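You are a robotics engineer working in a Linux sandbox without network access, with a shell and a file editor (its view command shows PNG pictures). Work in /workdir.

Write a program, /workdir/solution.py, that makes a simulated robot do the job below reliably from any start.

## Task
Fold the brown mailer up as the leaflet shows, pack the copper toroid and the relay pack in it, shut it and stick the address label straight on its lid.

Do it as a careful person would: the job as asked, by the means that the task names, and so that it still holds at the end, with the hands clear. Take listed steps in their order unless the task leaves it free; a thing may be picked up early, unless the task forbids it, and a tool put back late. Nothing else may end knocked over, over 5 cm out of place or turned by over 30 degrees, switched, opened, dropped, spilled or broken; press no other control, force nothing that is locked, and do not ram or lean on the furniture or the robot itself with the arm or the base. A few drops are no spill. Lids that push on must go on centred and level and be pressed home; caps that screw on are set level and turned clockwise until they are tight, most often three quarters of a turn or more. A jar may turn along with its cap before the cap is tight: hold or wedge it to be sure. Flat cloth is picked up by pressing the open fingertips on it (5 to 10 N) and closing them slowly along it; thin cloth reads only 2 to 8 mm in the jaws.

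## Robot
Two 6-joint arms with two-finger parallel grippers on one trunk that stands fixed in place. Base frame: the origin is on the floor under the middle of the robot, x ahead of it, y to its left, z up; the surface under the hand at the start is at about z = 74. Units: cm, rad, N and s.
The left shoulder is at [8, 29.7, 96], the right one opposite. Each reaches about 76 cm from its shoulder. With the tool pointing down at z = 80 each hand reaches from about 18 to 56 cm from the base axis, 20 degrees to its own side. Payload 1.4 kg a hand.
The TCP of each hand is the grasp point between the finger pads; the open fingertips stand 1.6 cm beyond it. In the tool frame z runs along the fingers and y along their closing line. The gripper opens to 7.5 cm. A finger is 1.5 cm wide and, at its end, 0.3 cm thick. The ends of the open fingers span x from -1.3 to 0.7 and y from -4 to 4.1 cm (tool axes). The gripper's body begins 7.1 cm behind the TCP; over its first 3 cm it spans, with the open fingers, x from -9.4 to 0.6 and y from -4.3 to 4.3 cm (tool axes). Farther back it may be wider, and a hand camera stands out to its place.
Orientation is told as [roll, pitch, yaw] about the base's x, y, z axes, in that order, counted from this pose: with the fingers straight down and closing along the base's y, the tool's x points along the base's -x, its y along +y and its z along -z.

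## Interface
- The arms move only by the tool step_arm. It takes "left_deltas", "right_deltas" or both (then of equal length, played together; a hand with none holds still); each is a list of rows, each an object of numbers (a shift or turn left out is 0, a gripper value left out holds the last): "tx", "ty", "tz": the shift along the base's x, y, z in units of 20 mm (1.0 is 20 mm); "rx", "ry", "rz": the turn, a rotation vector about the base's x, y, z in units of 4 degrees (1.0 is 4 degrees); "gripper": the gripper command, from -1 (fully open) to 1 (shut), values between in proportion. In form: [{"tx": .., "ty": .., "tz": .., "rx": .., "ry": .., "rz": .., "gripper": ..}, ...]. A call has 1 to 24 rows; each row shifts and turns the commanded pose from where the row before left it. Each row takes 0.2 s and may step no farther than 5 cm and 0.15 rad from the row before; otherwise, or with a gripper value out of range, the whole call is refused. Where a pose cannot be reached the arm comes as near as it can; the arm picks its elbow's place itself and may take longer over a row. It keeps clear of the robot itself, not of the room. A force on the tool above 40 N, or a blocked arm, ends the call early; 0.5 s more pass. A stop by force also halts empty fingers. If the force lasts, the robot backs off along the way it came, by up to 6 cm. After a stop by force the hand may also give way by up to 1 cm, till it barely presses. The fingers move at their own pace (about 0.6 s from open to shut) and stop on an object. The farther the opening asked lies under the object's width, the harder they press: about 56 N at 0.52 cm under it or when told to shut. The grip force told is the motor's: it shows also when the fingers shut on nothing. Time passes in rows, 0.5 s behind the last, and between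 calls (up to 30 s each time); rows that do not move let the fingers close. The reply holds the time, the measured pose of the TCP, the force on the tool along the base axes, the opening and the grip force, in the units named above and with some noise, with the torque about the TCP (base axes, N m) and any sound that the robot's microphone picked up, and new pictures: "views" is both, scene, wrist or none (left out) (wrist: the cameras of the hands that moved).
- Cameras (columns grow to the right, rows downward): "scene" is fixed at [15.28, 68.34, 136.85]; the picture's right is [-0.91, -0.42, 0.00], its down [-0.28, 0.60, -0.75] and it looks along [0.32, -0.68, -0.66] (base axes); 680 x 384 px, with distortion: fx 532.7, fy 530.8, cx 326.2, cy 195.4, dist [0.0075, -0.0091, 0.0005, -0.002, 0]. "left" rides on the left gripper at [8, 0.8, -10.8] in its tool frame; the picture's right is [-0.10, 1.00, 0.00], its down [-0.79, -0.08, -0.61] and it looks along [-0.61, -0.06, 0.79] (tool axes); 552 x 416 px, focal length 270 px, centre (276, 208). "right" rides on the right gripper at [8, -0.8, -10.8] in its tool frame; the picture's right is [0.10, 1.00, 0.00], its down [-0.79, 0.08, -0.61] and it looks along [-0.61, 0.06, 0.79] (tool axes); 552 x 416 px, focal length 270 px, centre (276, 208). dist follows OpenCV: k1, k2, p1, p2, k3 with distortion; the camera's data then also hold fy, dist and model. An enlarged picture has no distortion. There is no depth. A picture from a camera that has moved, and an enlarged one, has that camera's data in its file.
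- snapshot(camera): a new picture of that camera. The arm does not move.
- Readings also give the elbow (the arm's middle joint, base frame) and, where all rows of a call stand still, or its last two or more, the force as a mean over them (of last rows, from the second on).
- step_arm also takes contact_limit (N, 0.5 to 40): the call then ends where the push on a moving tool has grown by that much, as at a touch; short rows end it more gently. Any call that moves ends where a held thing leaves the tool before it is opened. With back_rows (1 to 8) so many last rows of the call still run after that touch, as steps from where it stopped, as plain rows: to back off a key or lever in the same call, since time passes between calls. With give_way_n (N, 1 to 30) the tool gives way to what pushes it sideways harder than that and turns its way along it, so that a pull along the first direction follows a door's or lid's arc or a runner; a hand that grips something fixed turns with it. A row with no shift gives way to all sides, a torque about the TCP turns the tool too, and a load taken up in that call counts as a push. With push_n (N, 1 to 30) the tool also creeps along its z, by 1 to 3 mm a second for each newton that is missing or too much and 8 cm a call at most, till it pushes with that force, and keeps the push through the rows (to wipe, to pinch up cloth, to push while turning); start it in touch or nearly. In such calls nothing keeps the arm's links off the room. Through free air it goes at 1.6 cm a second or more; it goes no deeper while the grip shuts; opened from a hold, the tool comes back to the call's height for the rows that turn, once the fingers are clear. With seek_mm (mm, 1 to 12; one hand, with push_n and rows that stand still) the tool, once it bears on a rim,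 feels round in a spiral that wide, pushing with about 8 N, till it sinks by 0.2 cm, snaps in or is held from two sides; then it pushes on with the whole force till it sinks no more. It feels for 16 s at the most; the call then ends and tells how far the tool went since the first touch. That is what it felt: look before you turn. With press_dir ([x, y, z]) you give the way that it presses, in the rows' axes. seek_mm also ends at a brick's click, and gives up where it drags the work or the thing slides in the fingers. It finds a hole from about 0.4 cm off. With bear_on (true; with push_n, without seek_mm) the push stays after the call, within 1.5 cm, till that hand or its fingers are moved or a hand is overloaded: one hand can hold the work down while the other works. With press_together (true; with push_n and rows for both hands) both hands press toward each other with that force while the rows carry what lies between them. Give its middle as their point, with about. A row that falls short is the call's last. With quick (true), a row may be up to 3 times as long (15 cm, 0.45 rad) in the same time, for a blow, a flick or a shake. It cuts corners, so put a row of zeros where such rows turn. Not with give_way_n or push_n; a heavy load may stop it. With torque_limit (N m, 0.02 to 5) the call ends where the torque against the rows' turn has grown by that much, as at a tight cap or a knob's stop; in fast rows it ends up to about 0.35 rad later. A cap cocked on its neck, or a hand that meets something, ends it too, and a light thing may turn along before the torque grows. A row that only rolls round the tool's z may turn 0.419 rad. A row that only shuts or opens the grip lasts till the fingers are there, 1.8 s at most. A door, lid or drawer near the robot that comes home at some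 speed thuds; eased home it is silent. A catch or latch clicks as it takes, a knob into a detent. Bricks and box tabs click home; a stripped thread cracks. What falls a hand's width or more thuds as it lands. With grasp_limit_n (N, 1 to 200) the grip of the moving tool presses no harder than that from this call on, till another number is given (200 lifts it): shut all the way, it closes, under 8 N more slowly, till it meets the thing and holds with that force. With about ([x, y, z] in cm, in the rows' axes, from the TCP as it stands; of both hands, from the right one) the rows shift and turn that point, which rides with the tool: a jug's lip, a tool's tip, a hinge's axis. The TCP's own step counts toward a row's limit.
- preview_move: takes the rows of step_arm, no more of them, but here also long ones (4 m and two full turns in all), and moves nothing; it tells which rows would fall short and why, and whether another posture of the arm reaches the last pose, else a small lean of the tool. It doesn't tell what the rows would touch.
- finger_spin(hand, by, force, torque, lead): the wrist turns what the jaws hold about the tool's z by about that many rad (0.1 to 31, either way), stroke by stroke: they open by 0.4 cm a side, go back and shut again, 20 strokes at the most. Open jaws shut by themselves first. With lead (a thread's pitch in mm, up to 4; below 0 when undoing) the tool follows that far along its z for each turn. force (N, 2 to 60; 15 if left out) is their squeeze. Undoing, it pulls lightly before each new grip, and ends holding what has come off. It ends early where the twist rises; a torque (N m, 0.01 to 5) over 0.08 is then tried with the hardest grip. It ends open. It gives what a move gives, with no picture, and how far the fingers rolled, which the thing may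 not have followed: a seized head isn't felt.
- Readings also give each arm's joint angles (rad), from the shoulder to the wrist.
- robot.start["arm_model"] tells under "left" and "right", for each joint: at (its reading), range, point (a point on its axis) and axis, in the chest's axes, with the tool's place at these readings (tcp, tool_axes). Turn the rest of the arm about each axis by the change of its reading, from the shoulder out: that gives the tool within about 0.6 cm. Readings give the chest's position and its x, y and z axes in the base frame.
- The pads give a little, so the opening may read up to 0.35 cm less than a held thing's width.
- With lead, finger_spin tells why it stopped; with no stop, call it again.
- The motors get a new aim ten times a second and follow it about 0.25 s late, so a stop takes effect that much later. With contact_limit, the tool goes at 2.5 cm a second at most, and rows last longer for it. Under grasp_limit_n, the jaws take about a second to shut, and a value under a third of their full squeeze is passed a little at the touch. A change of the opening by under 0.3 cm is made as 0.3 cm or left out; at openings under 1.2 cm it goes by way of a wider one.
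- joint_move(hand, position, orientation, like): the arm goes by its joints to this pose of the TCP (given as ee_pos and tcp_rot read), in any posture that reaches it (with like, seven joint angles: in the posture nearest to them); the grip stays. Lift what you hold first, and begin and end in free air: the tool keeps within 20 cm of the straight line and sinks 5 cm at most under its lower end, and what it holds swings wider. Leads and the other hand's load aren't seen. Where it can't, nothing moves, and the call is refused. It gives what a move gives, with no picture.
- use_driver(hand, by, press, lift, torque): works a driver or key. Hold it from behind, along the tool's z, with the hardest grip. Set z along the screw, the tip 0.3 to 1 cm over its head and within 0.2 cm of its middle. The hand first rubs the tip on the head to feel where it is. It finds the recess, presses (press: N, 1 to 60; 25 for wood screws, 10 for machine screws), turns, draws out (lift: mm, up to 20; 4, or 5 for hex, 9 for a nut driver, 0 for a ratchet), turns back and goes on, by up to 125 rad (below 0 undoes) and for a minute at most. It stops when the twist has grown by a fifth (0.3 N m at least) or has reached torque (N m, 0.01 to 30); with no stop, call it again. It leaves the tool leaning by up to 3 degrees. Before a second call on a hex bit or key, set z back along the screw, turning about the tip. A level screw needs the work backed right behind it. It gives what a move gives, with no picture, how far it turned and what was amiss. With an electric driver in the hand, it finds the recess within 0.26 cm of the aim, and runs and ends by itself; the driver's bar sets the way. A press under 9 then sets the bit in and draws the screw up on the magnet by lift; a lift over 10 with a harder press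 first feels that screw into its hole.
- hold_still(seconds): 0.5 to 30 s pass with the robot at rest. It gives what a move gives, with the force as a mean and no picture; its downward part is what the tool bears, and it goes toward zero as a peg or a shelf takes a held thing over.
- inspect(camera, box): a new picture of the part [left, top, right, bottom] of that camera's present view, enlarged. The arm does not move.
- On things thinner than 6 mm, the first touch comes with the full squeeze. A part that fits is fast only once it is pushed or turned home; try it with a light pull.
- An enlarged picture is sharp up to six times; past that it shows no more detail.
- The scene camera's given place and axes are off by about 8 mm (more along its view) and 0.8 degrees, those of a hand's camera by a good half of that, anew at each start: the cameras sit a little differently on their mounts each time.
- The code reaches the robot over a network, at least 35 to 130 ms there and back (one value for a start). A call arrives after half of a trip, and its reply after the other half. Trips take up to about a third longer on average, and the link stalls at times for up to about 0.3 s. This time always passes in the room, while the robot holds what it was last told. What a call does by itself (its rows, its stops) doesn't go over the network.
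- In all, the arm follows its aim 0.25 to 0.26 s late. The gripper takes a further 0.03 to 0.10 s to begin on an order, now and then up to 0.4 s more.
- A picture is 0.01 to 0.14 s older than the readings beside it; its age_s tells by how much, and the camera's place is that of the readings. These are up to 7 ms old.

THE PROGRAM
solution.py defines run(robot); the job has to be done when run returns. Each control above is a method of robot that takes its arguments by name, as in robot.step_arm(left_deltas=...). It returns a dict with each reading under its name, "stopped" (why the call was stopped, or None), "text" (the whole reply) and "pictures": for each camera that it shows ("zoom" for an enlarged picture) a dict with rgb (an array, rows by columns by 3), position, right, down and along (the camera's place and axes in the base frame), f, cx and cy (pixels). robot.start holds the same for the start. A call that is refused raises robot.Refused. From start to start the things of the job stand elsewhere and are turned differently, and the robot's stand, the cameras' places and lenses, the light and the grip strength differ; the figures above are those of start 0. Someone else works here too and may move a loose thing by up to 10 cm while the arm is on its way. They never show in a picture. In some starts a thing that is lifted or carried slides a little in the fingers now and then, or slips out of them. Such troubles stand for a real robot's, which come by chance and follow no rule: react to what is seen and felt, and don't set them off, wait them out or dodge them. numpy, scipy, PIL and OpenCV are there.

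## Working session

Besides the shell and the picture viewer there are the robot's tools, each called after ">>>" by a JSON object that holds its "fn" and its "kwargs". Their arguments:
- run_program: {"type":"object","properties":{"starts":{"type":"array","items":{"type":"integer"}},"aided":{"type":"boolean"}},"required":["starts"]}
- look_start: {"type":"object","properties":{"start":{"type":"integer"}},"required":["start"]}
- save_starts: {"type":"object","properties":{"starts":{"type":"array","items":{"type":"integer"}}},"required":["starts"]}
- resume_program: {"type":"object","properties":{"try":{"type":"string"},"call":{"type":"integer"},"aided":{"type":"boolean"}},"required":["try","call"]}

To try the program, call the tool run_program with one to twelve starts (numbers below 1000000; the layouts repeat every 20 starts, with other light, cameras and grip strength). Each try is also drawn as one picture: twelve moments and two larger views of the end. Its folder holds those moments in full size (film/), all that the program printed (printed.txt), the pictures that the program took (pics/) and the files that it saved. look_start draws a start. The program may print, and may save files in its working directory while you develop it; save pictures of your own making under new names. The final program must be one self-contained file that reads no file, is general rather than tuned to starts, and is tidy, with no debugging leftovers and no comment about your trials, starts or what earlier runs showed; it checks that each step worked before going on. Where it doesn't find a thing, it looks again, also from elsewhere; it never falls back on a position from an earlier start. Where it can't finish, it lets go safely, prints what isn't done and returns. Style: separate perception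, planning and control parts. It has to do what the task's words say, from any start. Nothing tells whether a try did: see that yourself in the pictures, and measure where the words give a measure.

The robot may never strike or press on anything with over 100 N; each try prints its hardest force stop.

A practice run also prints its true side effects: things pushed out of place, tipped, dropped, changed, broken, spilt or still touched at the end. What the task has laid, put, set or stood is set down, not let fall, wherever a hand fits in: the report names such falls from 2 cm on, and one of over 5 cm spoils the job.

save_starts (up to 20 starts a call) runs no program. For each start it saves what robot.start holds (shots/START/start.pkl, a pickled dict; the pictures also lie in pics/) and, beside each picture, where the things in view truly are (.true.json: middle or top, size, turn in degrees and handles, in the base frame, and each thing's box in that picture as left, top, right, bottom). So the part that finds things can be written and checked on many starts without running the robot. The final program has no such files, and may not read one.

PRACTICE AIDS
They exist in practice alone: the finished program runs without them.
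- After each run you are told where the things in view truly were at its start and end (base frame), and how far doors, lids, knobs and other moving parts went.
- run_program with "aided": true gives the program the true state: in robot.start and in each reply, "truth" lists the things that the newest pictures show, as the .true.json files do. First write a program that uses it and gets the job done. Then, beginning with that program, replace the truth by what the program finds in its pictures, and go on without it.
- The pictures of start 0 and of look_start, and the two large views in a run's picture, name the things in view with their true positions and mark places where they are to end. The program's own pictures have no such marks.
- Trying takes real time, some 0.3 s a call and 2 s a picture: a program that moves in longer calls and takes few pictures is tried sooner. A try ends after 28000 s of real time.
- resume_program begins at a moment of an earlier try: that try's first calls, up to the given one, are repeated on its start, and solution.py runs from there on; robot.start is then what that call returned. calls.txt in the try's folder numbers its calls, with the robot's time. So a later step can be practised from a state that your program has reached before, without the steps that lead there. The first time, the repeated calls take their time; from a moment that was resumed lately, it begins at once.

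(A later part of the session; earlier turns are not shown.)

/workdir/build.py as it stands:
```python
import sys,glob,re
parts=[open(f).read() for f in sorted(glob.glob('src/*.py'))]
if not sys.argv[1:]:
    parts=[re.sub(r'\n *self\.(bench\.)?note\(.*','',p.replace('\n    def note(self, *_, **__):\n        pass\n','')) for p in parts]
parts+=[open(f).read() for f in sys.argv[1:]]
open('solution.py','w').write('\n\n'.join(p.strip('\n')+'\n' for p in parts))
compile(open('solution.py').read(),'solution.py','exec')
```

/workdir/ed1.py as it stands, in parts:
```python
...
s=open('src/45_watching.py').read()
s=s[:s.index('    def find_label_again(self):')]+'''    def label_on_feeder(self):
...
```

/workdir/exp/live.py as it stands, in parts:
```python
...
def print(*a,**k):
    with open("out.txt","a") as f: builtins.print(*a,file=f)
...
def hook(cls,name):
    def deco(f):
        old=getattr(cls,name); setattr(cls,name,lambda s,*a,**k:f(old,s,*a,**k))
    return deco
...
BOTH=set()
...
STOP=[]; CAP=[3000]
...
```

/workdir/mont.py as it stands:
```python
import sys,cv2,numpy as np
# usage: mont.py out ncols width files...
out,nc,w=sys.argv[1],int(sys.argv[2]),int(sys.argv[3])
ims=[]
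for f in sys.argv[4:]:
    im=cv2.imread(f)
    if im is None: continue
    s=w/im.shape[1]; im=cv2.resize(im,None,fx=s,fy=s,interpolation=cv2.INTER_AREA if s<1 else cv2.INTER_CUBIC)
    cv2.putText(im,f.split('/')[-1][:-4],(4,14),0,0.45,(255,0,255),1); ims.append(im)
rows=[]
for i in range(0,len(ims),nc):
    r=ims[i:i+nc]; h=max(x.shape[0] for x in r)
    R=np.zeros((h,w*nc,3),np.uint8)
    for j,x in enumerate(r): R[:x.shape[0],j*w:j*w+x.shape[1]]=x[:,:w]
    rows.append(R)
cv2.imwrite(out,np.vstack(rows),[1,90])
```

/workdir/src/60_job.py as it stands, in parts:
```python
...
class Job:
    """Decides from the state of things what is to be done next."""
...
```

```bash
cd /workdir; sed -n 150,329p src/36_pushes.py; sed -n 44,62p src/10_mailer.py
```

```text
                                     [0.8, 1.6, 2.4, 2.4, 2.2, 1.8, 1.3, 0.8, 0.4, 0.1, 0])
        self.hold = self.push = None

    def fits(self, room, frame, angles):
        holder, tilts = OTHER[self.hand], np.linspace(0, self.tilt, 4)
        stroke = [Step(self.grip.approach, self.grip.width)] + self.grip.lifting(tilts)
        held = [Step(self.grip.first, self.grip.width), Step(self.grip.tool, self.grip.width),
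                Step(self.grip.tool, force=self.grip.force)]
        if not room.allows(self.hand, [step.within(frame) for step in stroke + held + self.lowering[2::2]], None):
            return False
        states = [{**angles, "front": rad(89), "tilt": tilt, "back": tilt} for tilt in rad(tilts)]
        spots = [(u * SIDES[holder], 6.3) for u in (6.5, 10.5)]
        self.hold = choose_hold(room, holder, frame, presses(holder, spots, frame), stroke, states)
        if self.hold is None:
            return False
        self.push = fitting(room, frame, back_wall_pushes({**angles, "back": rad(self.SET)}, self.end, [self.hand]), angles)
        return self.push is not None

    def push_at(self, room, frame, angles):
        """The push for the back wall as it really stands."""
        return fitting(room, frame, back_wall_pushes(angles, self.end, [self.hand], self.push.hold), angles) or self.push


def base_tilts(angles):
    grips = [FrontGrip(hand, angles, *grip) for grip in ((4.4, 38), (3.4, 48, 3.3), (2.6, 57, 3.7)) for hand in HANDS]
    return [BaseTilt(grip, tilt, end) for end in (132, 100) for tilt in (56, 50) for grip in grips]


def front_wall_raisings(hands, angles):
    """The ways to fold the front wall over, and before that to raise it if it is too flat to get behind."""
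    return [Together(front_folds()) if angles["front"] > rad(15) else Together(front_folds(), pinches(hands))]


def back_wall_uprightings(angles):
    """The ways to hold the back wall against its ears' stop, so that it stays nearly upright."""
    for push in back_wall_pushes(angles, 97):
        push.returns[0].angles["back"] = 84
        yield push


def wall_creases(angles):
    """The ways to press the raised back wall as far over as it goes, so that it will stay upright."""
    for lean, back, u in ((52, -14, 0), (58, -14, 0), (52, -20, 2)):
        for hand, s in SIDES.items():
            axes = lambda wall: leaning(s * lean, np.interp(wall, [75, 105, 145], [back, 0, 8]), -Y)
            stage = lambda wall, force, off=0.0: Stage({"back": wall, "lid": 3 * force}, (u * s, 13.2), axes(wall), force, off)
            stages = [stage(deg(angles["back"]), 0, 1.5), stage(105, 0.6), stage(130, 1.2), stage(143, 3.5)]
            yield Push(hand, "lid", angles, stages, [stage(110, 0), stage(84, 0, 1)],
                       pressing(OTHER[hand], [(-u * s, -2.5) for u in (12, 13.5, 16.5)]), touched=["tuck"])


def back_ear_pushes(side, angles, end=152):
    """The ways to sweep an ear of the back wall round until it nearly lies on that wall."""
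    name, s = side + " back ear", SIDES[side]
    start = deg(angles[name])
    for lean, back, turn in ((55, 46, 100), (53, 40, 90)):
        axes = leaning(s * lean, back, s * heading(rad(-s * turn)))
        stage = lambda ear, force, off=0.0: Stage({name: ear, "back": np.interp(ear, [60, 150], [91, 72])},
                                                  (11.6 * s, HALF_WIDTH + np.interp(ear, [0, 156], [2.4, 1.9])), axes, force, off)
        stages = [stage(start, 0, 1.6)] + [stage(ear, np.interp(ear, [30, 90], [2.2, 1.5]))
                                           for ear in np.linspace(start + 25, end, math.ceil((end - start) / 32))]
        yield Push(side, name, {**angles, "front": rad(89)}, stages, [stage(120, 0), stage(88, 0, 0.7)],
                   among(front_grips(OTHER[side], angles)))


def front_ear_swings(side, angles):
    """The ways to grip an ear of the front wall from above and turn it round, if need be with that wall leant outward."""
    name, s, wall = side + " front ear", SIDES[side], deg(angles["front"])
    for out, (end, slant, start) in itertools.product((0, 6, 12), ((160, 0, 20), (156, 8, 24), (160, 0, 32))):
        axes, start = aimed(-Y - s * X * math.tan(rad(slant)), -s * X), max(start, deg(angles[name]))
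        stage = lambda ear, width=0: Stage({name: ear, "front": wall - out * (ear > start)}, (11.5 * s, -7.1), axes, 0, 0, width)
        yield Swing(side, name, angles, [stage(start, 5), stage(start), stage(90), stage(end)], [stage(94), stage(94, 2.5)],
                    pressing(OTHER[side], [(-u * s, v) for u, v in ((5, 0), (12, 0), (13.5, -2.5))]), touched=["front"])


def roll_pushes(side, angles):
    """The ways to raise a side wall and curl its strip over the ears, ending with a finger on either side of it."""
    s = SIDES[side]
    names = [side + part for part in (" outer", " top", " inner")]
    for back in (31, 36, 25):
        def stage(wall, top, inner, reach, lean, force, width=0.0):
            return Stage(dict(zip(names, (wall, top, inner))), (s * (15.11 + reach), np.interp(wall, [15, 70], [-2.5, 0])),
                         leaning(s * lean, np.interp(wall, [20, 90], [5, back]), -Y), force, 0, width)
        stages = [stage(5, 4, 3, 4.4, 52, 0), stage(15, 12, 6, 4.2, 48, 0.7), stage(40, 22, 10, 3.6, 32, 0.7),
                  stage(65, 22, 10, 3.6, 15, 0.7), stage(88, 24, 10, 3.6, 5, 0.8), stage(92, 48, 12, 3.6, 0, 1.6, 3.0),
                  stage(91, 76, 12, 3.8, 0, 1.6, 5.8), stage(90, 96, 20, 4.0, 0, 1.6, 5.2),
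                  stage(90, 96, 48, 4.2, 0, 1.6, 3.8), stage(90, 90, 70, 4.2, 0, 1.6, 2.4)]
        yield Push(side, names[2], {**angles, "front": rad(89)}, stages, stages[-1:], among(front_grips(OTHER[side], angles)), s,
                   names[:2] + [side + " front ear", side + " back ear"])


def rolls(sides, angles):
    return (push for side in sides for push in roll_pushes(side, angles))


def across(side, slant):
    """Tool axes for gripping a panel by its faces, with the wrist toward the blank's back and so far to one side."""
    return aimed(Y * math.cos(rad(slant)) + SIDES[side] * X * math.sin(rad(slant)), SIDES[side] * X - Y)


def tuck_grips(hand, angles, then):
    """Holds on the flat tuck's side edge, which take the lid from some hinge angles to others."""
    flats = [placed(across(hand, slant), vec(5.6 * SIDES[hand], 20.8, CARD / 2), (0, 0, TIP)) for slant in (79, 85)]
    return [Grip(panel_poses(then)["tuck"] @ flat, ("tuck",), panel_poses(angles)["tuck"] @ flat, 1, 3.4) for flat in flats]


def leaned(angles, lean):
    """The hinge angles once the lid has been taken to a slope in degrees, with the back wall giving its share."""
    wall = angles["back"] + 0.35 * (rad(lean) - slope(angles, "lid"))
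    return {**angles, "back": wall, "lid": rad(lean) - wall}


def swing(hand, name, angles, spot, axes, course, holds):
    """Grips a panel and takes it through a course of slopes for the lid and angles for itself; the last is its rest."""
    def stage(state, width=0):
        lid = leaned(angles, state[0])
        return Stage({"back": deg(lid["back"]), "lid": deg(lid["lid"]), name: state[1]}, spot, axes, 0, 0, width)
    return Swing(hand, name, angles, [stage(course[0], 5.5)] + [stage(state) for state in course[:-1]],
                 [stage(course[-1]), stage(course[-1], 2.5)], among(holds), touched=["lid", "tuck", hand + " wing"])


def wing_swings(side, angles):
    """The ways to crease a wing while the other hand holds the lid upright, with the tuck bent out of the way."""
    name, held = side + " wing", {**angles, "tuck": angles["tuck"] - rad(11)}
    for end in (152, 148, 143):
        course = [(88, angle) for angle in (deg(angles[name]), 75, end, 92)]
        for slant in (35, 32):
            yield swing(side, name, held, (11.7 * SIDES[side], 15.3), across(side, slant), course,
                        tuck_grips(OTHER[side], angles, leaned(held, 88)))


def tuck_swings(angles):
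    """The ways to crease the tuck, while the other hand tilts the mailer back to bring the turn within the wrist's range."""
    for tilt in (20, 24, 28, 32):
        for slant in (60, 50, 72):
            for hand, s in SIDES.items():
                stage = lambda tuck, share, width=0: Stage({"tilt": tilt * share, "lid": -4 * share, "tuck": tuck}, (5.7 * s, 21.1),
                                                           across(hand, slant), 0, 0, width)
                start, grips = deg(angles["tuck"]), [FrontGrip(OTHER[hand], angles, 2.6, low, 3.7, 3.2) for low in (59, 55)]
                yield Swing(hand, "tuck", angles, [stage(start, 0, 5), stage(start, 0), stage(max(start, 45), 0.7), stage(109, 1)],
                            [stage(75, 0.5), stage(60, 0), stage(60, 0, 2)], among(grips),
                            touched=["lid", hand + " wing"], reach_in=3.6)


def lid_presses(hand, frame, spot, force):
    """Ways to press on the level lid."""
    return presses(hand, [spot], frame, HEIGHT + CARD, force, ("lid", "tuck", *WINGS))


def lid_press(room, frame, spot, force, hands=HANDS):
    """The first hand and hold with room for pressing on a spot of the lid while the other hand rests, or None."""
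    for hand in hands:
        resting = room.postures(OTHER[hand], rest_pose(OTHER[hand]))
        for hold in lid_presses(hand, frame, spot, force):
            stroke = [Step(hold.tool, 0, hold.force).within(frame)]
            apart = clearance(room.commanded(hand, stroke).centres, resting.centres, resting.radii).min()
            if apart > ARM_GAP + 1 and room.allows(hand, stroke, None):
                return hand, hold
    return None


class FrontStop:
    """A finger before the front wall, for the mailer to lean on."""

    width, touched = 0.0, ("front",)

    def __init__(self, axes, along):
        self.tool = placed(axes, vec(along, 0.4 - HALF_WIDTH, 2.6), tip_corner(axes, Y))
        self.force, self.approach = Y * 0.01, pose(vec(0, -2, 2)) @ self.tool

    def taking(self):
        return [Step(pose(vec(0, -y, z)) @ self.tool) for y, z in ((2, 1), (1.8, 0), (1.2, 0), (0.6, 0), (0, 0))]

    def loosening(self):
        return []

    def leaving(self):
        return [Step(pose(vec(0, -y, z)) @ self.tool) for y, z in ((0.6, 0), (1.4, 0.3), (2, 1), (2, 2))]


WINGS = ("left wing", "right wing")
TIPPING = rad(36)  # the back wall's angle from which on the base is the heavier part


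def tilted(angle):
    """The mailer's pose when it is tilted about its back edge."""
    return turn_about(HALF_WIDTH * Y, -angle * X)


def tips_up(angles):
    """Whether the base, left to itself, is tipped up by the weight of the lid, which then lies flat."""
    return "tilt" not in angles and rad(5) < angles.get("back", 0) < TIPPING and angles.get("front", 0) > rad(40)


def panel_poses(angles):
    """For each panel, the transform from the flat blank to its place at these hinge angles and, if it is held, this tilt."""
    poses = {"base": tilted(angles["back"] if tips_up(angles) else angles.get("tilt", 0.0))}
    for name in HINGES:
        parent, point, axis, _ = PANELS[name]
```

```bash
cd /workdir; sed -n 1,135p src/35_strokes.py
```

```text
# ---------------------------------------------------------------- planning: strokes, in the mailer's frame

OPEN = 7.5
CREASE_MOMENT = 0.7  # N cm, for each cm of crease
PRESS = 20.0  # N: with which a hand holds the blank down
FACE_SLOPE = rad(8)  # of the fingers' outer faces


class Step:
    """One row's aim for one hand: the tool's pose, the opening, and a force to push with at a point of the tool."""

    def __init__(self, target, width=None, force=None, at=(0, 0, TIP)):
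        self.target, self.width, self.force, self.at = target, width, force, at

    def within(self, frame):
        return Step(frame @ self.target, self.width, None if self.force is None else frame[:3, :3] @ self.force, self.at)


def raised(tool, height):
    return pose(height * Z) @ tool


class Edge:
    """A spot on the outer edge of a panel that lies on the table, and the arc on which it rises."""

    def __init__(self, name, spot):
        _, point, self.axis, _ = PANELS[name]
        self.name, self.out = name, np.cross(Z, self.axis)
        self.moment = CREASE_MOMENT * np.ptp(PANELS[name][3] @ self.axis)
        self.length = (vec(*spot, 0) - point) @ self.out
        self.hinge = vec(*spot, CARD / 2) - self.length * self.out

    def direction(self, angle):
        return self.out * math.cos(angle) + Z * math.sin(angle)


class Pinch:
    """Raises a flat panel with one hand: one open finger stands on its parent, the other is shut on its edge,
    and the hand rolls over the standing finger."""

    FIRST_ROLL, WIDTH = rad(8), 4.5
    # From try to try: degrees by which the standing finger is lower, the gap left at the edge, and the press (N).
    TRIES = ((0, 0.45, 19), (0.6, 0.65, 21), (-0.6, 0.55, 21), (1.2, 0.5, 19), (-1.2, 0.7, 20))
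    SQUEEZE = dict(grasp_limit_n=20)

    def __init__(self, edge, hand, side, slant, roll):
        self.edge, self.hand, self.roll = edge, hand, rad(roll)
        upright = aimed(Z + side * math.tan(rad(slant)), side)
        outer, self.middle = np.sign(upright[:, 1] @ edge.out) * Y, vec(0.45 * np.sign(slant), 0, TIP)
        self.catching, self.standing = self.middle + 3.73 * outer, self.middle - 3.8 * outer
        self.axes = rot(-edge.axis * (CARD + 0.03) / OPEN) @ upright
        rolling = self.rolling(self.start(), np.linspace(0, self.roll, 3), 25)
        self.stroke = [Step(raised(self.start(), 2.5), OPEN)] + rolling + [Step(raised(rolling[-1].target, 3), OPEN)]

    def start(self, angle=0.0, attempt=0):
        """The tool's pose before its fingers shut on a panel that stands at this angle."""
        tilt, gap, _ = self.TRIES[attempt % len(self.TRIES)]
        spot = self.edge.hinge * [1, 1, 0] + self.edge.out * (self.edge.length * math.cos(angle) + gap + 0.3 * (angle > 0))
        level = placed(self.axes, spot, self.catching)
        if angle > 0:
            return turn_about(apply(level, self.standing), self.edge.axis * 0.3 * self.edge.length * math.sin(angle) / OPEN) @ level
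        return turn_about(apply(level, self.middle), self.edge.axis * rad(tilt)) @ level

    def rolling(self, start, rolls, press):
        return [Step(turn_about(apply(start, self.standing), self.edge.axis * roll) @ start, self.WIDTH, -Z * press, self.standing)
                for roll in rolls]

    def fits(self, room, frame, angles):
        return (apply(frame @ self.start(), self.catching)[0] > room.things["table"].edge + 0.6
                and room.allows(self.hand, [step.within(frame) for step in self.stroke],
                                standing_card(frame, [angles], family(self.edge.name))))


class Press:
    """Holds the mailer down with the shut fingertips."""

    def __init__(self, axes, point, force=PRESS, width=0.0, touched=()):
        lowest = tip_corner(axes, -Z) * [1, abs(axes[2, 1]) > 0.05, 1]
        self.tool, self.force, self.width, self.touched = placed(axes, point, lowest), -Z * force, width, touched
        self.approach = raised(self.tool, 2)

    def taking(self):
        return [Step(raised(self.tool, 1))] + touch_down(self.tool, -self.force[2])

    def loosening(self):
        return []

    def leaving(self):
        return [Step(self.tool, force=-Z * press) for press in (5, 0)] + [Step(raised(self.tool, z)) for z in (0.5, 1.5, 3)]


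def leaning_axes(side, near, out, back, turn):
    """Tool axes that lean by so many degrees toward two directions, the camera being turned from the second toward the first."""
    return aimed(Z + side * math.tan(rad(out)) + near * math.tan(rad(back)),
                 near * math.cos(rad(turn)) + side * math.sin(rad(turn)))


def presses(hand, points, frame, height=CARD, force=PRESS, touched=()):
    """Ways for one hand to press on one of these points, the more upright ones first."""
    side = frame[:3, :3].T @ Y * -SIDES[hand]
    near = frame[:3, :3].T @ -X
    leans = [(15, 15), (25, 0), (25, 25), (5, 30), (25, -15), (38, 0), (35, 25), (15, 40), (38, -20), (48, 0), (45, 30),
             (54, 0), (54, 25)]
    axes = [leaning_axes(side, near, *lean, turn) for lean in leans for turn in (45, 0, 90)]
    return [Press(a, vec(*point, height), force, 0.0, touched) for point in points for a in axes]


class Grip:
    """Holds the mailer by the faces of a panel."""

    width = 5.0

    def __init__(self, tool, touched, first, force=5, reach_in=5.0):
        """`first` is the pose in which the panel is taken."""
        self.tool, self.touched, self.first, self.force, self.reach_in = tool, touched, first, -Z * force, reach_in
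        self.approach = self.first @ pose(-reach_in * Z)

    def taking(self):
        return ([Step(blend(self.approach, self.first, share)) for share in (0.2, 0.5, 0.76, 1, 1)]
                + [Step(self.first, 0)] * 4 + self.setting())

    def setting(self):
        return [Step(blend(self.first, self.tool, share), force=self.force) for share in np.linspace(0.2, 1, 5)]

    def loosening(self):
        return [Step(self.tool, 0, self.force * 0.3)] + [Step(self.tool, self.width)] * 2

    def leaving(self):
        return [Step(self.tool @ pose(-Z * self.reach_in * k)) for k in (0.2, 0.6, 1)]


class FrontGrip(Grip):
    """Holds the mailer by its front wall, and sets that wall upright."""

    def __init__(self, hand, angles, along, slant, height=2.8, width=5.0):
```

```bash
cd /workdir; P=runs/144_start200/pics; ls $P | grep -v json | sed -n '30,110p' | tr '\n' ' '; echo; sed -n 120,260p runs/144_start200/calls.txt | awk '{printf "%s:%s:%s ", $1,$2,substr($4,1,4)}'; echo; sed -n 135,213p src/35_strokes.py
```

```text
054_right.png 059_left.png 076_zoom.png 077_left.png 078_right.png 080_left.png 101_zoom.png 102_left.png 103_right.png 106_zoom.png 107_left.png 108_right.png 112_left.png 113_right.png 123_zoom.png 124_left.png 125_right.png 127_left.png 144_zoom.png 145_left.png 146_right.png 149_left.png 164_zoom.png 165_left.png 166_right.png 179_zoom.png 180_left.png 181_right.png 186_left.png 196_zoom.png 197_left.png 198_right.png 200_left.png 201_right.png 208_zoom.png 209_left.png 210_right.png 215_left.png 219_right.png 231_right.png 239_left.png 249_zoom.png 250_left.png 251_right.png 255_left.png 264_zoom.png 265_left.png 266_right.png 269_right.png 273_left.png 289_left.png 298_right.png 311_zoom.png 312_left.png 313_right.png 317_left.png 327_zoom.png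 328_left.png 329_right.png 334_left.png 336_right.png 344_zoom.png 345_left.png 346_right.png 351_right.png 354_left.png 370_zoom.png 371_left.png 372_right.png 376_left.png 383_zoom.png 384_left.png 385_right.png 391_left.png 393_right.png 409_zoom.png 410_left.png 411_right.png 416_left.png 424_zoom.png 425_left.png 
120:204.2:insp 121:204.3:snap 122:204.4:snap 123:209.3:step 124:209.5:snap 125:210.8:step 126:211.8:step 127:212.8:step 128:214.2:step 129:216.3:step 130:218.1:step 131:220.6:step 132:225.0:step 133:235.6:hold 134:237.2:step 135:238.9:step 136:243.3:step 137:243.4:insp 138:243.5:snap 139:243.6:snap 140:248.7:step 141:251.7:step 142:254.1:step 143:255.8:step 144:257.2:step 145:258.7:step 146:267.3:hold 147:269.5:step 148:271.7:step 149:276.0:step 150:276.1:insp 151:276.3:snap 152:276.4:snap 153:300.5:step 154:301.6:step 155:302.6:step 156:302.7:snap 157:308.9:step 158:309.9:step 159:313.2:step 160:314.2:step 161:315.2:step 162:316.7:step 163:319.1:step 164:322.1:step 165:322.2:insp 166:322.3:snap 167:322.5:snap 168:326.7:step 169:326.8:snap 170:327.0:snap 171:330.0:step 172:331.2:step 173:332.5:step 174:334.7:step 175:337.1:step 176:337.2:insp 177:337.4:snap 178:337.5:snap 179:354.9:step 180:355.9:step 181:356.9:step 182:357.0:snap 183:363.6:step 184:367.3:step 185:368.4:step 186:368.5:snap 187:370.8:step 188:376.3:step 189:380.9:step 190:389.6:hold 191:394.0:step 192:396.1:step 193:401.6:step 194:403.6:step 195:408.9:step 196:409.0:snap 197:412.1:step 198:413.6:step 199:417.4:step 200:423.3:step 201:424.3:step 202:425.3:step 203:425.4:snap 204:427.5:step 205:431.6:step 206:437.1:step 207:440.4:step 208:443.4:step 209:445.6:step 210:447.9:step 211:451.2:step 212:451.3:insp 213:451.4:snap 214:451.6:snap 215:459.0:step 216:460.0:step 217:461.1:step 218:461.2:snap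 219:466.9:step 220:468.6:step 221:469.6:step 222:470.6:step 223:472.1:step 224:474.9:step 225:477.9:step 226:478.0:insp 227:478.1:snap 228:478.2:snap 229:483.8:step 230:484.9:step 231:485.0:snap 232:490.2:step 233:491.2:step 234:492.2:step 235:492.3:snap 236:494.7:step 237:500.2:step 238:505.7:step 239:508.6:step 240:517.2:hold 241:522.6:step 242:524.9:step 243:526.9:step 244:532.4:step 245:534.2:step 246:536.9:step 247:537.9:step 248:538.9:step 249:539.1:snap 250:542.1:step 251:543.7:step 252:545.5:step 253:551.1:step 254:554.6:step 255:555.6:step 256:556.6:step 257:556.7:snap 258:558.8:step 259:561.3:step 260:564.9:step 
    def __init__(self, hand, angles, along, slant, height=2.8, width=5.0):
        side, self.hand, self.width, self.wall = SIDES[hand] * X, hand, width, angles["front"]
        flat = placed(aimed(-Y + side * math.tan(rad(slant)), side), vec(0, -HALF_WIDTH - height, CARD / 2) + along * side,
                      (0, 0, TIP))
        upright, first = (panel_poses(state)["front"] @ flat for state in ({"front": rad(89)}, angles))
        super().__init__(upright, ("front",), first, 9, np.interp(slant, [38, 57], [5, 6.5]))

    def lifting(self, tilts, forward=0.0):
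        """Steps that tilt the mailer about its back edge by so many degrees, and draw it so far forward."""
        return [Step(pose(-shift * Y) @ tilted(rad(tilt)) @ self.tool) for tilt, shift in np.broadcast(tilts, forward)]

    def rocking(self, tilts):
        """Steps that tilt the mailer about its edge on this hand's side by so many degrees."""
        s = SIDES[self.hand]
        return [Step(turn_about(s * HALF_LENGTH * X, s * rad(tilt) * Y) @ self.tool) for tilt in tilts]


def front_grips(hand, angles):
    return [FrontGrip(hand, angles, along, slant) for slant in (28, 38) for along in (4.4, 3.2)]


class Fold:
    """Folds a raised panel right over with the flat of the shut fingers while the other hand holds the blank."""

    DEPTH = 1.8

    def __init__(self, edge, hand, side, slant, lean, anchors):
        """The fingers slant to one side, and lean outward, by so many degrees."""
        self.edge, self.hand, self.anchors, self.hold = edge, hand, anchors, None
        self.axes = aimed(Z + edge.out * math.tan(rad(lean)) + side * math.tan(rad(slant)), side)
        self.face = rad(90 - lean) + FACE_SLOPE
        self.corner = tip_corner(self.axes, -edge.out - Z)
        self.stroke = [Step(self.tool(rad(angle), depth, beyond))
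                       for angle, depth, beyond in ((25, 1.4, 1), (65, 1.6, 0), (110, self.DEPTH, 0), (155, self.DEPTH, 0))]

    def tool(self, angle, depth=0.0, beyond=0.0):
        """The tool's pose with the panel's edge lying on the finger, `depth` above its tip."""
        edge = self.edge
        tip = (edge.hinge + edge.length * edge.direction(angle) - depth * edge.direction(max(angle, self.face))
               - CARD / 2 * edge.direction(angle + math.pi / 2))
        return placed(self.axes, tip + beyond * edge.out, self.corner)

    def fits(self, room, frame, angles):
        """Whether both hands have room with the mailer in this frame; chooses the holding hand's pose."""
        holder, name = OTHER[self.hand], self.edge.name
        if not room.allows(self.hand, [step.within(frame) for step in self.stroke], standing_card(frame, [angles], family(name))):
            return False
        swept = [{name: angle} for angle in rad([45, 70, 90, 110, 135, 160])]
        self.hold = choose_hold(room, holder, frame, presses(holder, self.anchors, frame), self.stroke, swept)
        return self.hold is not None


class Together:
    """Strokes of several kinds that must all have room; of each kind the first that has is chosen."""

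    def __init__(self, *kinds):
        self.kinds, self.chosen = kinds, []

    def fits(self, room, frame, angles):
        found = (fitting(room, frame, ways, angles) for ways in self.kinds)
        self.chosen = list(itertools.takewhile(bool, found))
        return len(self.chosen) == len(self.kinds)


def pinches(hands):
    """The ways to raise the flat front wall, the preferred ones first."""
    return [Pinch(Edge("front", (along * SIDES[hand], -10.2)), hand, SIDES[hand] * X, slant, roll)
            for roll in (30, 25) for hand in hands for slant in (0, 8, 15) for along in (3.5, 7)]


def front_folds():
    """The ways to fold the raised front wall over."""
    return [Fold(Edge("front", (along * s, -10.2)), hand, s * X, slant, lean, [(-2 * s, 2.6), (-4 * s, 2.6)])
            for lean in (0, -10) for slant in (12, 22, 30) for along in (5.5, 7.5) for hand, s in SIDES.items()]


def touch_down(tool, press, at=(0, 0, TIP)):
    """Steps that bring the fingertips down on a spot and press."""
    return [Step(raised(tool, z)) for z in (0.5, 0.15)] + [Step(tool, force=-Z * press * k, at=at) for k in (0.3, 0.65, 1, 1)]
```

```bash
cd /workdir; sed -n 95,224p src/22_tracking.py
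```

```text
        shaded = np.nan_to_num(np.abs(light[:, :-4] - light[:, 4:])) * (np.minimum(warmth[:, :-4], warmth[:, 4:]) > 0.36) / 0.12
        clear = ~(hidden[:, :-4] | hidden[:, 4:])
        return offsets[2:-2], np.where(self.skyline[:, None], cooler, np.minimum(shaded, 5)) * clear, clear[:, clear.shape[1] // 2]

    def matches(self, reach):
        """For the points with a clear edge within reach: their places in these arrays, and that edge's offset."""
        offsets, strengths, seen = self.strengths(reach)
        rows = np.arange(len(strengths))
        best = np.clip(np.argmax(strengths * np.exp(-0.5 * (offsets / reach) ** 2), 1), 2, len(offsets) - 3)
        near = np.maximum(np.stack([strengths[rows, best + k] for k in range(-2, 3)], 1), 0)
        good = np.flatnonzero((strengths[rows, best] > 1) & seen & (self.skyline | (reach <= 12)))
        return good, (offsets[best] + 0.5 * (near @ np.arange(-2, 3)) / (near.sum(1) + 1e-9))[good]

    def support(self):
        """Evidence for the edges being where they are drawn, less that of the table showing inside them."""
        offsets, strengths, seen = self.strengths(3)
        found = np.clip(strengths * np.exp(-0.5 * (offsets / 3) ** 2) / 1.5, 0, 1).max(1, initial=0)
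        bare = self.across(self.picture.colours.pale, -0.3 * self.scale[:, None])[:, 0] * self.skyline
        beyond = self.across(self.picture.colours.pale, 0.4 * self.scale[:, None])[:, 0]
        return np.sum((found - np.where(self.skyline & (beyond == 0), 0.1, 0.35) - bare) * seen)

    def contradictions(self, table):
        """How many probes beside the silhouette show table for card or card for table, and how many tell either."""
        colours, sides = self.picture.colours, self.scale[:, None] * [-0.6, 1.2]
        pale, brown = self.across(colours.pale, sides) > 0.5, self.across(colours.brown, sides) > 0.5
        within, beyond = (self.pixels + self.normals * side[:, None] for side in sides.T)
        on_card = lambda pixels: np.isfinite(self.model.first_hit(self.picture.pose[:3, 3], self.picture.rays(pixels))[0])
        telling = on_card(within) & ~on_card(beyond) & self.skyline & (pale | brown).all(1)
        telling &= table.shows_bare(self.picture.on_level(beyond, TABLE_Z)) & (self.picture.rays(self.pixels)[:, 2] < 0)
        telling &= pale[:, 1] | (self.across(colours.light, sides)[:, 1] > 0.45)
        return vec(np.sum(telling & (pale[:, 0] | brown[:, 1])), np.sum(telling))


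def fit_mailer(belief, pictures, reaches=(20, 12, 8, 5, 3, 3)):
    """Updates the belief from these pictures; returns the number of edge points that agree."""
    prior, precision = belief.mean.copy(), np.linalg.inv(belief.cov)
    for reach in reaches:
        model, rows, misses, trust = Model(belief.box, belief.angles), [], [], []
        for picture in pictures:
            camera, pivot = belief.place_camera(picture)
            edges = Edges(picture, model)
            good, offsets = edges.matches(reach)
            chosen = edges.chosen[good]
            gradients = picture.gradients(model.points[chosen], edges.normals[good])
            rows.append(model.jacobian(belief, chosen, gradients)
                        - np.c_[gradients, np.cross(model.points[chosen] - pivot, gradients)] @ camera)
            misses.append(offsets)
            trust.append(np.where(edges.skyline[good], 1, 0.15) * min(1.0, (14 / np.median(np.r_[edges.scale, 1])) ** 2))
        rows, misses, trust = np.vstack(rows), np.concatenate(misses), np.concatenate(trust)
        step, sigma = np.zeros_like(prior), max(reach / 4, 0.8)
        for width in (reach / 2, reach / 4, reach / 5, reach / 5):
            weights = trust / (1 + ((misses - rows @ step) / width) ** 2) / sigma ** 2
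            information = precision + rows.T @ (rows * weights[:, None])
            step = np.linalg.solve(information, rows.T @ (weights * misses) + precision @ (prior - belief.mean))
        belief.mean = belief.mean + step
    belief.cov = np.linalg.inv(information)
    for picture in pictures:
        belief.place_camera(picture)
    return int(np.sum(np.abs(misses - rows @ step) < 1))


def fit_blank(belief, pictures):
    """Whether these pictures show the flat blank; fits the belief to them, one after the other."""
    frame = find_blank(pictures)
    if frame is not None:
        belief.put(frame, 2.5, 10)
        for picture in pictures:
            for hand in HANDS:
                belief.hand_moved(hand)
            fit_mailer(belief, [picture], (40, 28, 18, 12, 8, 5, 3, 3))
        for picture in pictures:
            belief.place_camera(picture)
    return frame is not None


def search_hinge(belief, pictures, name, table):
    """Sets a hinge's angle to the one that these pictures bear out best, with a slight liking for the expected one."""
    expected, (_, pivot, axis, _) = belief.angles[name], PANELS[name]
    carried = OUTLINE.carries[OUTLINE.panel, HINGES.index(name)] | (name == "back")
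    carried &= np.linalg.norm(np.cross(OUTLINE.points - pivot, axis), axis=1) > 0.4

    def score(angle):
        model = Model(belief.box, {**belief.angles, name: angle})
        return sum(Edges(picture, model, carried).support() for picture in pictures) - 4 * min(1.0, abs(angle - expected) / rad(30))

    def against(angle):
        model = Model(belief.box, {**belief.angles, name: angle})
        return sum(Edges(picture, model).contradictions(table)[0] for picture in pictures)

    angles = rad(np.arange(-6, 116, 2 if len(family(name)) > 2 else 3))
    scores = np.array([score(angle) for angle in angles])
    peaks = sorted(np.flatnonzero(scores == maximum_filter1d(scores, 7)), key=lambda i: -scores[i])[:4]
    belief.expect(name, deg(angles[max(peaks, key=lambda i: scores[i] - 0.4 * against(angles[i]))]), 3)


def reassess(belief, pictures, hinges, table):
    """Fits the mailer to the pictures when these hinges may stand at any angle."""
    trial = belief.copy()
    if hinges:
        fit_mailer(trial, pictures)
    for name in hinges:
        search_hinge(trial, pictures, name, table)
        belief.expect(name, deg(trial.angles[name]), 3)
    fit_mailer(belief, pictures)


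def relocate(belief, pictures, span=13.0):
    """Moves the mailer to where the pictures show card within its silhouette and table around it, if that is elsewhere."""
    box, model = belief.box, Model(belief.box, belief.angles)
    shifts = np.arange(-span, span + 0.1, 1.0)
    frames = np.array([box @ level(x, y, yaw, 0) for yaw in rad(np.arange(-45, 46, 5)) for x in shifts for y in shifts] + [box])
    scores = np.zeros(len(frames))
    for picture in pictures:
        edges = Edges(picture, model)
        evidence = np.float32(picture.colours.brown * 1.0 - picture.colours.pale)
        pixels, normals, scale = (a[edges.skyline][::3] for a in (edges.pixels, edges.normals, edges.scale))
        for beyond in (-0.8, 0.8, 2.0) if len(pixels) else ():
            points = picture.pose[:3, 3] + picture.rays(pixels + normals * beyond * scale[:, None]) * (picture.f / scale)[:, None]
            moved = apply(inv(box), points) @ np.swapaxes(frames[:, :3, :3], 1, 2) + frames[:, None, :3, 3]
            scores += sample(evidence, picture.project(moved)).sum(1) * (1 if beyond < 0 else -0.5)
    best = frames[np.argmax(scores)]
    if scores[-1] < 0.8 * scores.max():
        belief.put(best, 1.0, 4)


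def out_of_place(belief, pictures, table):
    """Whether these pictures contradict the mailer's believed silhouette."""
    model = Model(belief.box, belief.angles)
    against, telling = sum(Edges(picture, model).contradictions(table) for picture in pictures)
    return against > 8 + 0.4 * telling
```

```bash
cd /workdir; P=runs/144_start200/pics; python3 mont.py v/a.jpg 4 400 $P/208_zoom.png $P/219_right.png $P/231_right.png $P/239_left.png $P/249_zoom.png $P/250_left.png $P/251_right.png $P/264_zoom.png $P/289_left.png $P/298_right.png $P/311_zoom.png $P/312_left.png $P/313_right.png $P/334_left.png $P/344_zoom.png $P/345_left.png; sed -n 260,400p runs/144_start200/calls.txt | awk '{printf "%s:%s:%s ", $1,$2,substr($4,1,4)}'
```

```text
260:564.9:step 261:565.9:step 262:569.2:step 263:570.2:step 264:574.3:step 265:579.5:step 266:581.8:step 267:584.1:step 268:589.0:step 269:589.1:insp 270:589.2:snap 271:589.3:snap 272:596.6:step 273:597.6:step 274:598.6:step 275:598.8:snap 276:605.1:step 277:606.1:step 278:608.4:step 279:609.4:step 280:610.4:step 281:611.8:step 282:614.3:step 283:617.2:step 284:617.4:insp 285:617.5:snap 286:617.6:snap 287:624.9:step 288:627.1:step 289:628.1:step 290:629.2:step 291:629.3:snap 292:631.6:step 293:631.7:snap 294:634.4:step 295:635.5:step 296:637.5:step 297:638.5:step 298:644.3:step 299:646.9:step 300:647.1:insp 301:647.2:snap 302:647.3:snap 303:661.0:step 304:663.4:step 305:664.4:step 306:665.5:step 307:665.6:snap 308:668.2:step 309:669.2:step 310:669.3:snap 311:672.1:step 312:674.9:step 313:677.8:step 314:679.9:step 315:680.9:step 316:681.9:step 317:702.5:hold 318:708.1:step 319:709.1:step 320:711.6:step 321:713.6:step 322:719.4:step 323:721.9:step 324:722.0:insp 325:722.1:snap 326:722.2:snap 327:728.5:step 328:729.5:step 329:730.6:step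 330:730.7:snap 331:736.0:step 332:738.9:step 333:739.9:step 334:741.4:step 335:743.8:step 336:748.0:step 337:748.1:insp 338:748.2:snap 339:748.4:snap 340:755.5:step 341:759.8:step 342:760.9:step 343:761.9:step 344:762.0:snap 345:767.6:step 346:767.8:snap 347:770.1:step 348:771.9:step 349:772.9:step 350:774.5:step 351:775.5:step 352:776.9:step 353:778.0:step 354:779.6:step 355:780.9:step 356:783.5:hold 357:785.5:step 358:787.3:step 359:788.7:step 360:791.1:step 361:795.9:step 362:796.0:insp 363:796.1:snap 364:796.2:snap 365:829.7:step 366:830.7:step 367:831.7:step 368:831.8:snap 369:837.2:step 370:840.9:step 371:841.9:step 372:842.9:step 373:844.4:step 374:846.8:step 375:849.7:step 376:849.8:insp 377:849.9:snap 378:850.1:snap 379:865.3:step 380:866.3:step 381:867.4:step 382:867.5:snap 383:873.9:step 384:874.9:step 385:875.0:snap 386:877.4:step 387:882.8:step 388:888.3:step 389:891.4:step 390:900.0:hold 391:905.5:step 392:907.9:step 393:909.7:step 394:915.2:step 395:917.3:step 396:922.5:step 397:923.4:join 398:924.7:step 399:924.8:snap 400:928.2:step 
```

View /workdir/v/a.jpg

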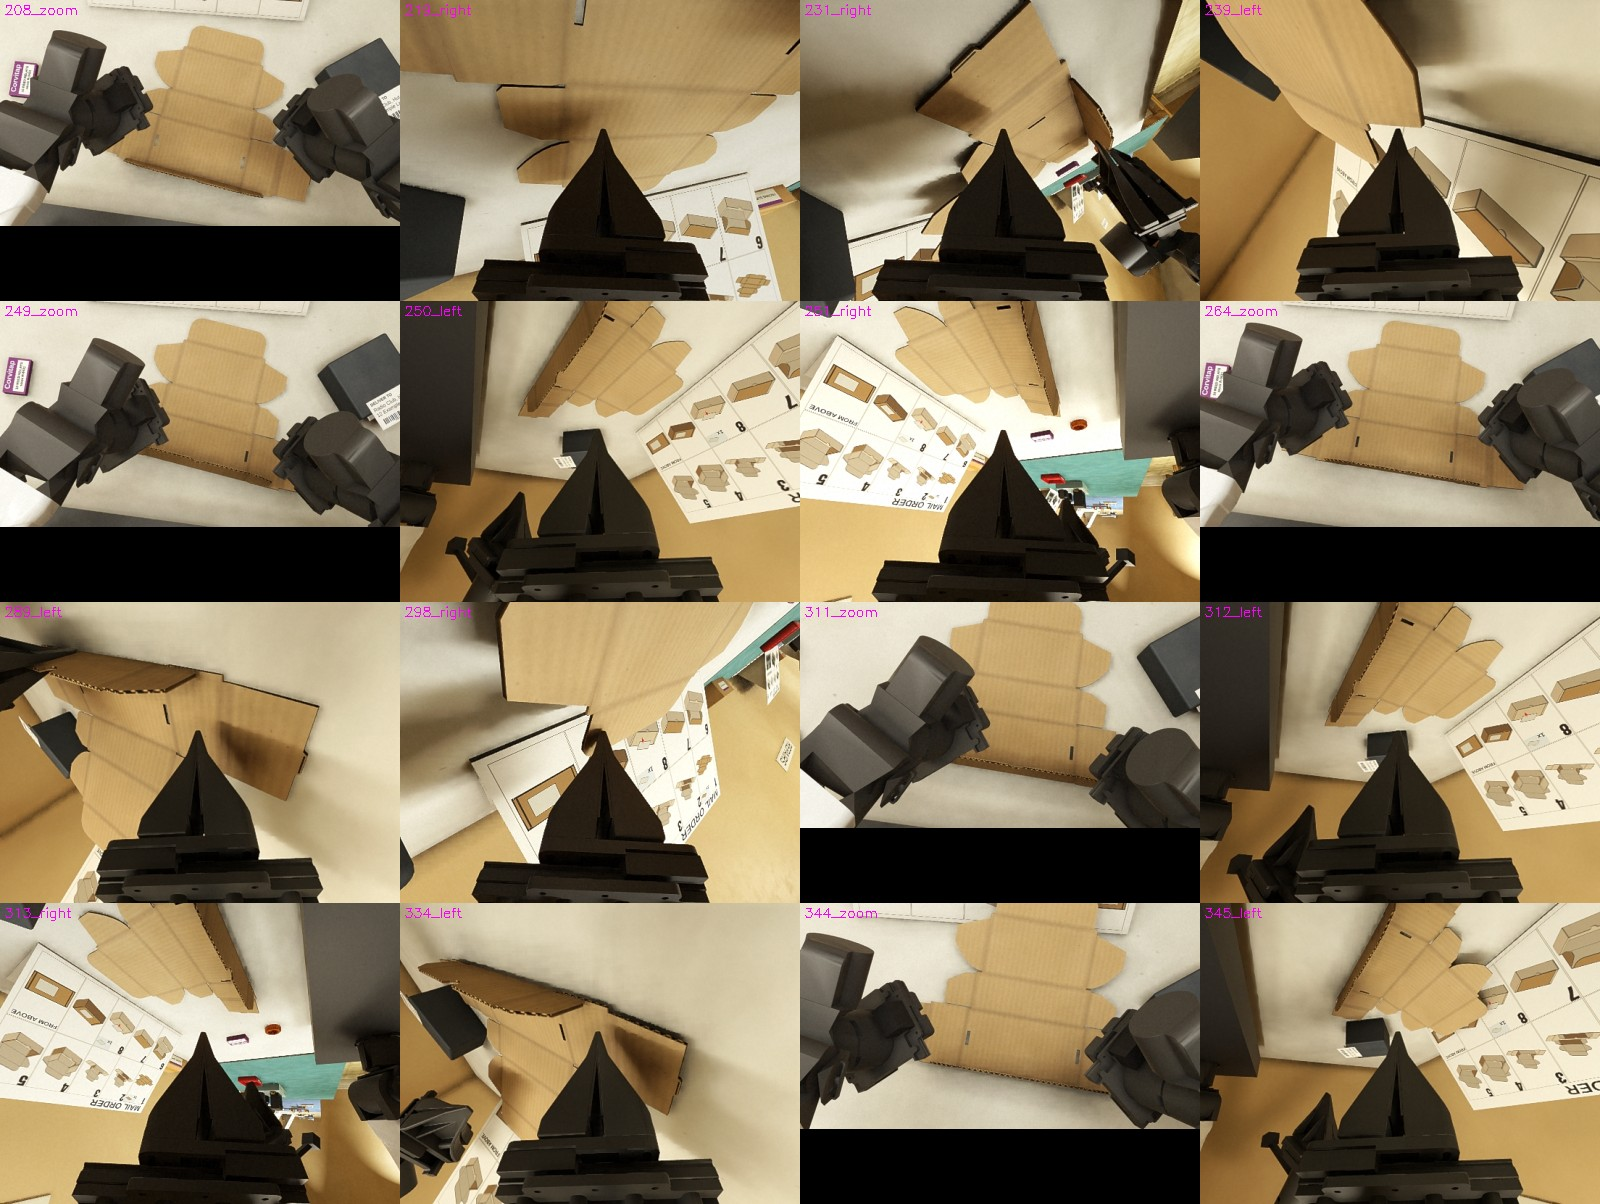

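```bash
cd /workdir; cat > exp/p3.py <<'E'
PEEK|={'tilted','handed','at','pushed'}
BOTH|={'pushed'}
STOP[:]=['right back ear']
Job.MOST_TRIES=0
_nt=Job.next_task
def nt(s):
    t=_nt(s)
    s.MOST_TRIES=0 if t and t[0]=='back' else 6
    return t
Job.next_task=nt
@hook(Rig,'send')
def _(old,s,rows,**k):
    try: return old(s,rows,**k)
    finally:
        if 'out of reach' in s.reply['text']: print('SHORT',s.reply['text'][:900])
E
python3 build.py exp/live.py exp/p3.py
```

```text
(no output)
```

>>> {"fn": "run_program", "kwargs": {"starts": [200,204], "aided": true}}

```text
start 200: the program ran to its end; ended at 808 s after 392 calls; force stops 1, the hardest at 40 N; side effects: none; picture: runs/145_start200/film.png
truly, at the start (base frame, cm): brown mailer middle [30.8, 9.6, 74.1], turned -117.0 degrees; copper toroid middle [30.2, 29.4, 74.8], turned 84.0 degrees; brown mailer inside top [31.2, 9.4, 74.3], turned -117.0 degrees; relay pack middle [48.2, 26.7, 74.8], turned -68.0 degrees; address label middle [40.0, -22.6, 81.6], turned -54.0 degrees; brown mailer right outer wall middle [25.6, -0.8, 74.1], turned to -0.0 degrees (shut 90.0, open 0.0); brown mailer right wall top middle [24.2, -3.7, 74.1], turned to -0.0 degrees (shut 90.0, open 0.0); brown mailer right back ear middle [32.5, -3.0, 74.1], turned to 0.0 degrees (shut 90.0, open 0.0); brown mailer right inner wall middle [22.8, -6.4, 74.1], turned to -0.0 degrees (shut 90.0, open 0.0); brown mailer left inner wall middle [38.8, 25.5, 74.1], turned to -0.0 degrees (shut 90.0, open 0.0); brown mailer right front ear middle [19.7, 3.4, 74.1], turned to -0.0 degrees (shut 90.0, open 0.0); brown mailer left wall top middle [37.4, 22.8, 74.1], turned to -0.0 degrees (shut 90.0,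 open 0.0); brown mailer left outer wall middle [36.0, 20.0, 74.1], turned to -0.0 degrees (shut 90.0, open 0.0); brown mailer left front ear middle [29.0, 22.1, 74.1], turned to -0.0 degrees (shut 90.0, open 0.0); brown mailer back wall middle [37.4, 6.3, 74.1], turned to -0.0 degrees (shut 90.0, open 0.0); brown mailer right lid wing middle [39.4, -5.6, 74.1], turned to 0.0 degrees (shut 90.0, open 0.0)
truly, at the end (base frame, cm): brown mailer middle [35.5, 18.7, 74.2], turned -65.0 degrees; copper toroid middle [26.1, 40.4, 74.8], turned 23.0 degrees; brown mailer inside top [35.9, 18.9, 74.3], turned -65.0 degrees; relay pack middle [38.2, 43.3, 74.8], turned 1.0 degrees; address label middle [40.0, -22.6, 81.6], turned -54.0 degrees; brown mailer left lid wing middle [41.6, 32.3, 81.4], turned to 0.3 degrees (shut 90.0, open 0.0); brown mailer tuck flap middle [49.9, 25.5, 86.5], turned to 1.3 degrees (shut 90.0, open 0.0); brown mailer lid middle [45.8, 23.6, 81.5], turned to 1.1 degrees (shut 90.0, open 0.0); brown mailer left back ear middle [36.8, 30.9, 76.1], turned to 0.5 degrees (shut 90.0, open 0.0); brown mailer back wall middle [41.4, 21.5, 76.2], turned to 46.5 degrees (shut 90.0, open 0.0); brown mailer left front ear middle [26.5, 26.0, 76.7], turned to -0.9 degrees (shut 90.0, open 0.0); brown mailer left outer wall middle [30.5, 29.2, 74.2], turned to 0.1 degrees (shut 90.0, open 0.0); label feeder middle [44.6, -19.2, 77.7], turned -54.0 degrees; brown mailer left wall top middle [29.2, 32.1, 74.2], turned to -0.2 degrees (shut 90.0, open 0.0); brown mailer left inner wall middle [27.9, 34.8, 74.2], turned to -0.0 degrees (shut 90.0, open 0.0); brown mailer front wall middle [31.0, 16.6, 76.9], turned to 80.4 degrees (shut 90.0, open 0.0)
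truly, parts that move: brown mailer right outer wall turns from 90 (shut) to 0 (open) degrees: -0 at the start, -0.1 to 3.4 on the way, -0 at the end; brown mailer right wall top turns from 90 (shut) to 0 (open) degrees: -0 at the start, -0 to 1.5 on the way, 1.3 at the end; brown mailer right back ear turns from 90 (shut) to 0 (open) degrees: 0 at the start, -1.2 to 1.4 on the way, -1.2 at the end; brown mailer right inner wall turns from 90 (shut) to 0 (open) degrees: -0 at the start, -0 to 1.2 on the way, 1 at the end; brown mailer left inner wall turns from 90 (shut) to 0 (open) degrees: -0 at the start, -0 to 0.3 on the way, -0 at the end; brown mailer right front ear turns from 90 (shut) to 0 (open) degrees: -0 at the start, -3.4 to -0 on the way, -0.9 at the end; brown mailer left wall top turns from 90 (shut) to 0 (open) degrees: -0 at the start, -0.3 to -0 on the way, -0.2 at the end; brown mailer left outer wall turns from 90 (shut) to 0 (open) degrees: -0 at the start, -0.1 to 1.9 on the way, 0.1 at the end

start 204: the program ran to its end; ended at 489 s after 253 calls; force stops 0; side effects: none; picture: runs/145_start204/film.png
truly, at the start (base frame, cm): brown mailer middle [28.0, 1.7, 74.1], turned -69.0 degrees; copper toroid middle [41.0, 26.6, 74.8], turned -108.0 degrees; brown mailer inside top [28.4, 1.8, 74.3], turned -69.0 degrees; relay pack middle [39.5, 42.8, 74.8], turned -5.0 degrees; address label middle [45.9, -28.7, 81.6], turned -71.0 degrees; brown mailer right front ear middle [25.0, -10.7, 74.1], turned to -0.0 degrees (shut 90.0, open 0.0); brown mailer front wall middle [21.2, -1.0, 74.1], turned to 0.0 degrees (shut 90.0, open 0.0); brown mailer right outer wall middle [32.2, -9.2, 74.1], turned to -0.0 degrees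 (shut 90.0, open 0.0); brown mailer right wall top middle [33.3, -12.1, 74.1], turned to -0.0 degrees (shut 90.0, open 0.0); brown mailer right back ear middle [38.5, -5.5, 74.1], turned to 0.0 degrees (shut 90.0, open 0.0); brown mailer right inner wall middle [34.4, -15.0, 74.1], turned to -0.0 degrees (shut 90.0, open 0.0); brown mailer back wall middle [34.9, 4.3, 74.1], turned to -0.0 degrees (shut 90.0, open 0.0); brown mailer left lid wing middle [38.0, 15.9, 74.1], turned to 0.0 degrees (shut 90.0, open 0.0); brown mailer left back ear middle [30.9, 14.0, 74.1], turned to 0.0 degrees (shut 90.0, open 0.0); brown mailer left front ear middle [17.5, 8.8, 74.1], turned to -0.0 degrees (shut 90.0, open 0.0); brown mailer left inner wall middle [21.5, 18.3, 74.1], turned to -0.0 degrees (shut 90.0, open 0.0)
truly, at the end (base frame, cm): brown mailer middle [31.2, -3.5, 74.2], turned -90.0 degrees; copper toroid middle [41.0, 26.6, 74.8], turned -108.0 degrees; brown mailer inside top [31.6, -3.5, 74.3], turned -90.0 degrees; relay pack middle [39.5, 42.8, 74.8], turned -5.0 degrees; address label middle [45.9, -28.7, 81.6], turned -71.0 degrees; brown mailer right lid wing middle [39.1, -13.2, 83.5], turned to 0.6 degrees (shut 90.0, open 0.0); brown mailer right inner wall middle [31.2, -21.3, 74.2], turned to -0.0 degrees (shut 90.0, open 0.0); label feeder middle [51.3, -26.8, 77.7], turned -71.0 degrees; brown mailer right wall top middle [31.2, -18.3, 74.2], turned to 1.2 degrees (shut 90.0, open 0.0); brown mailer right back ear middle [36.7, -13.9, 76.6], turned to -1.4 degrees (shut 90.0, open 0.0); brown mailer left inner wall middle [31.2, 14.4, 74.2], turned to -0.0 degrees (shut 90.0, open 0.0); brown mailer right outer wall middle [31.2, -15.1, 74.1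], turned to -0.0 degrees (shut 90.0, open 0.0); brown mailer left lid wing middle [39.1, 6.2, 83.5], turned to 0.6 degrees (shut 90.0, open 0.0); brown mailer right front ear middle [26.2, -13.9, 76.7], turned to -1.0 degrees (shut 90.0, open 0.0); brown mailer left wall top middle [31.2, 11.3, 74.2], turned to 0.1 degrees (shut 90.0, open 0.0); brown mailer tuck flap middle [41.4, -3.5, 90.0], turned to 0.8 degrees (shut 90.0, open 0.0)
truly, parts that move: brown mailer right front ear turns from 90 (shut) to 0 (open) degrees: -0 at the start, -2.8 to 0.1 on the way, -1 at the end; brown mailer front wall turns from 90 (shut) to 0 (open) degrees: 0 at the start, 0 to 135.9 on the way, 80 at the end; brown mailer right outer wall turns from 90 (shut) to 0 (open) degrees: -0 at the start, -0.1 to 3.4 on the way, -0 at the end; brown mailer right wall top turns from 90 (shut) to 0 (open) degrees: -0 at the start, -0 to 1.2 on the way, 1.2 at the end; brown mailer right back ear turns from 90 (shut) to 0 (open) degrees: 0 at the start, -1.4 to 0.7 on the way, -1.4 at the end; brown mailer right inner wall turns from 90 (shut) to 0 (open) degrees: -0 at the start, -0 to -0 on the way, -0 at the end; brown mailer back wall turns from 90 (shut) to 0 (open) degrees: -0 at the start, -0.1 to 101.2 on the way, 69.5 at the end; brown mailer left lid wing turns from 90 (shut) to 0 (open) degrees: 0 at the start, 0 to 0.6 on the way, 0.6 at the end
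```

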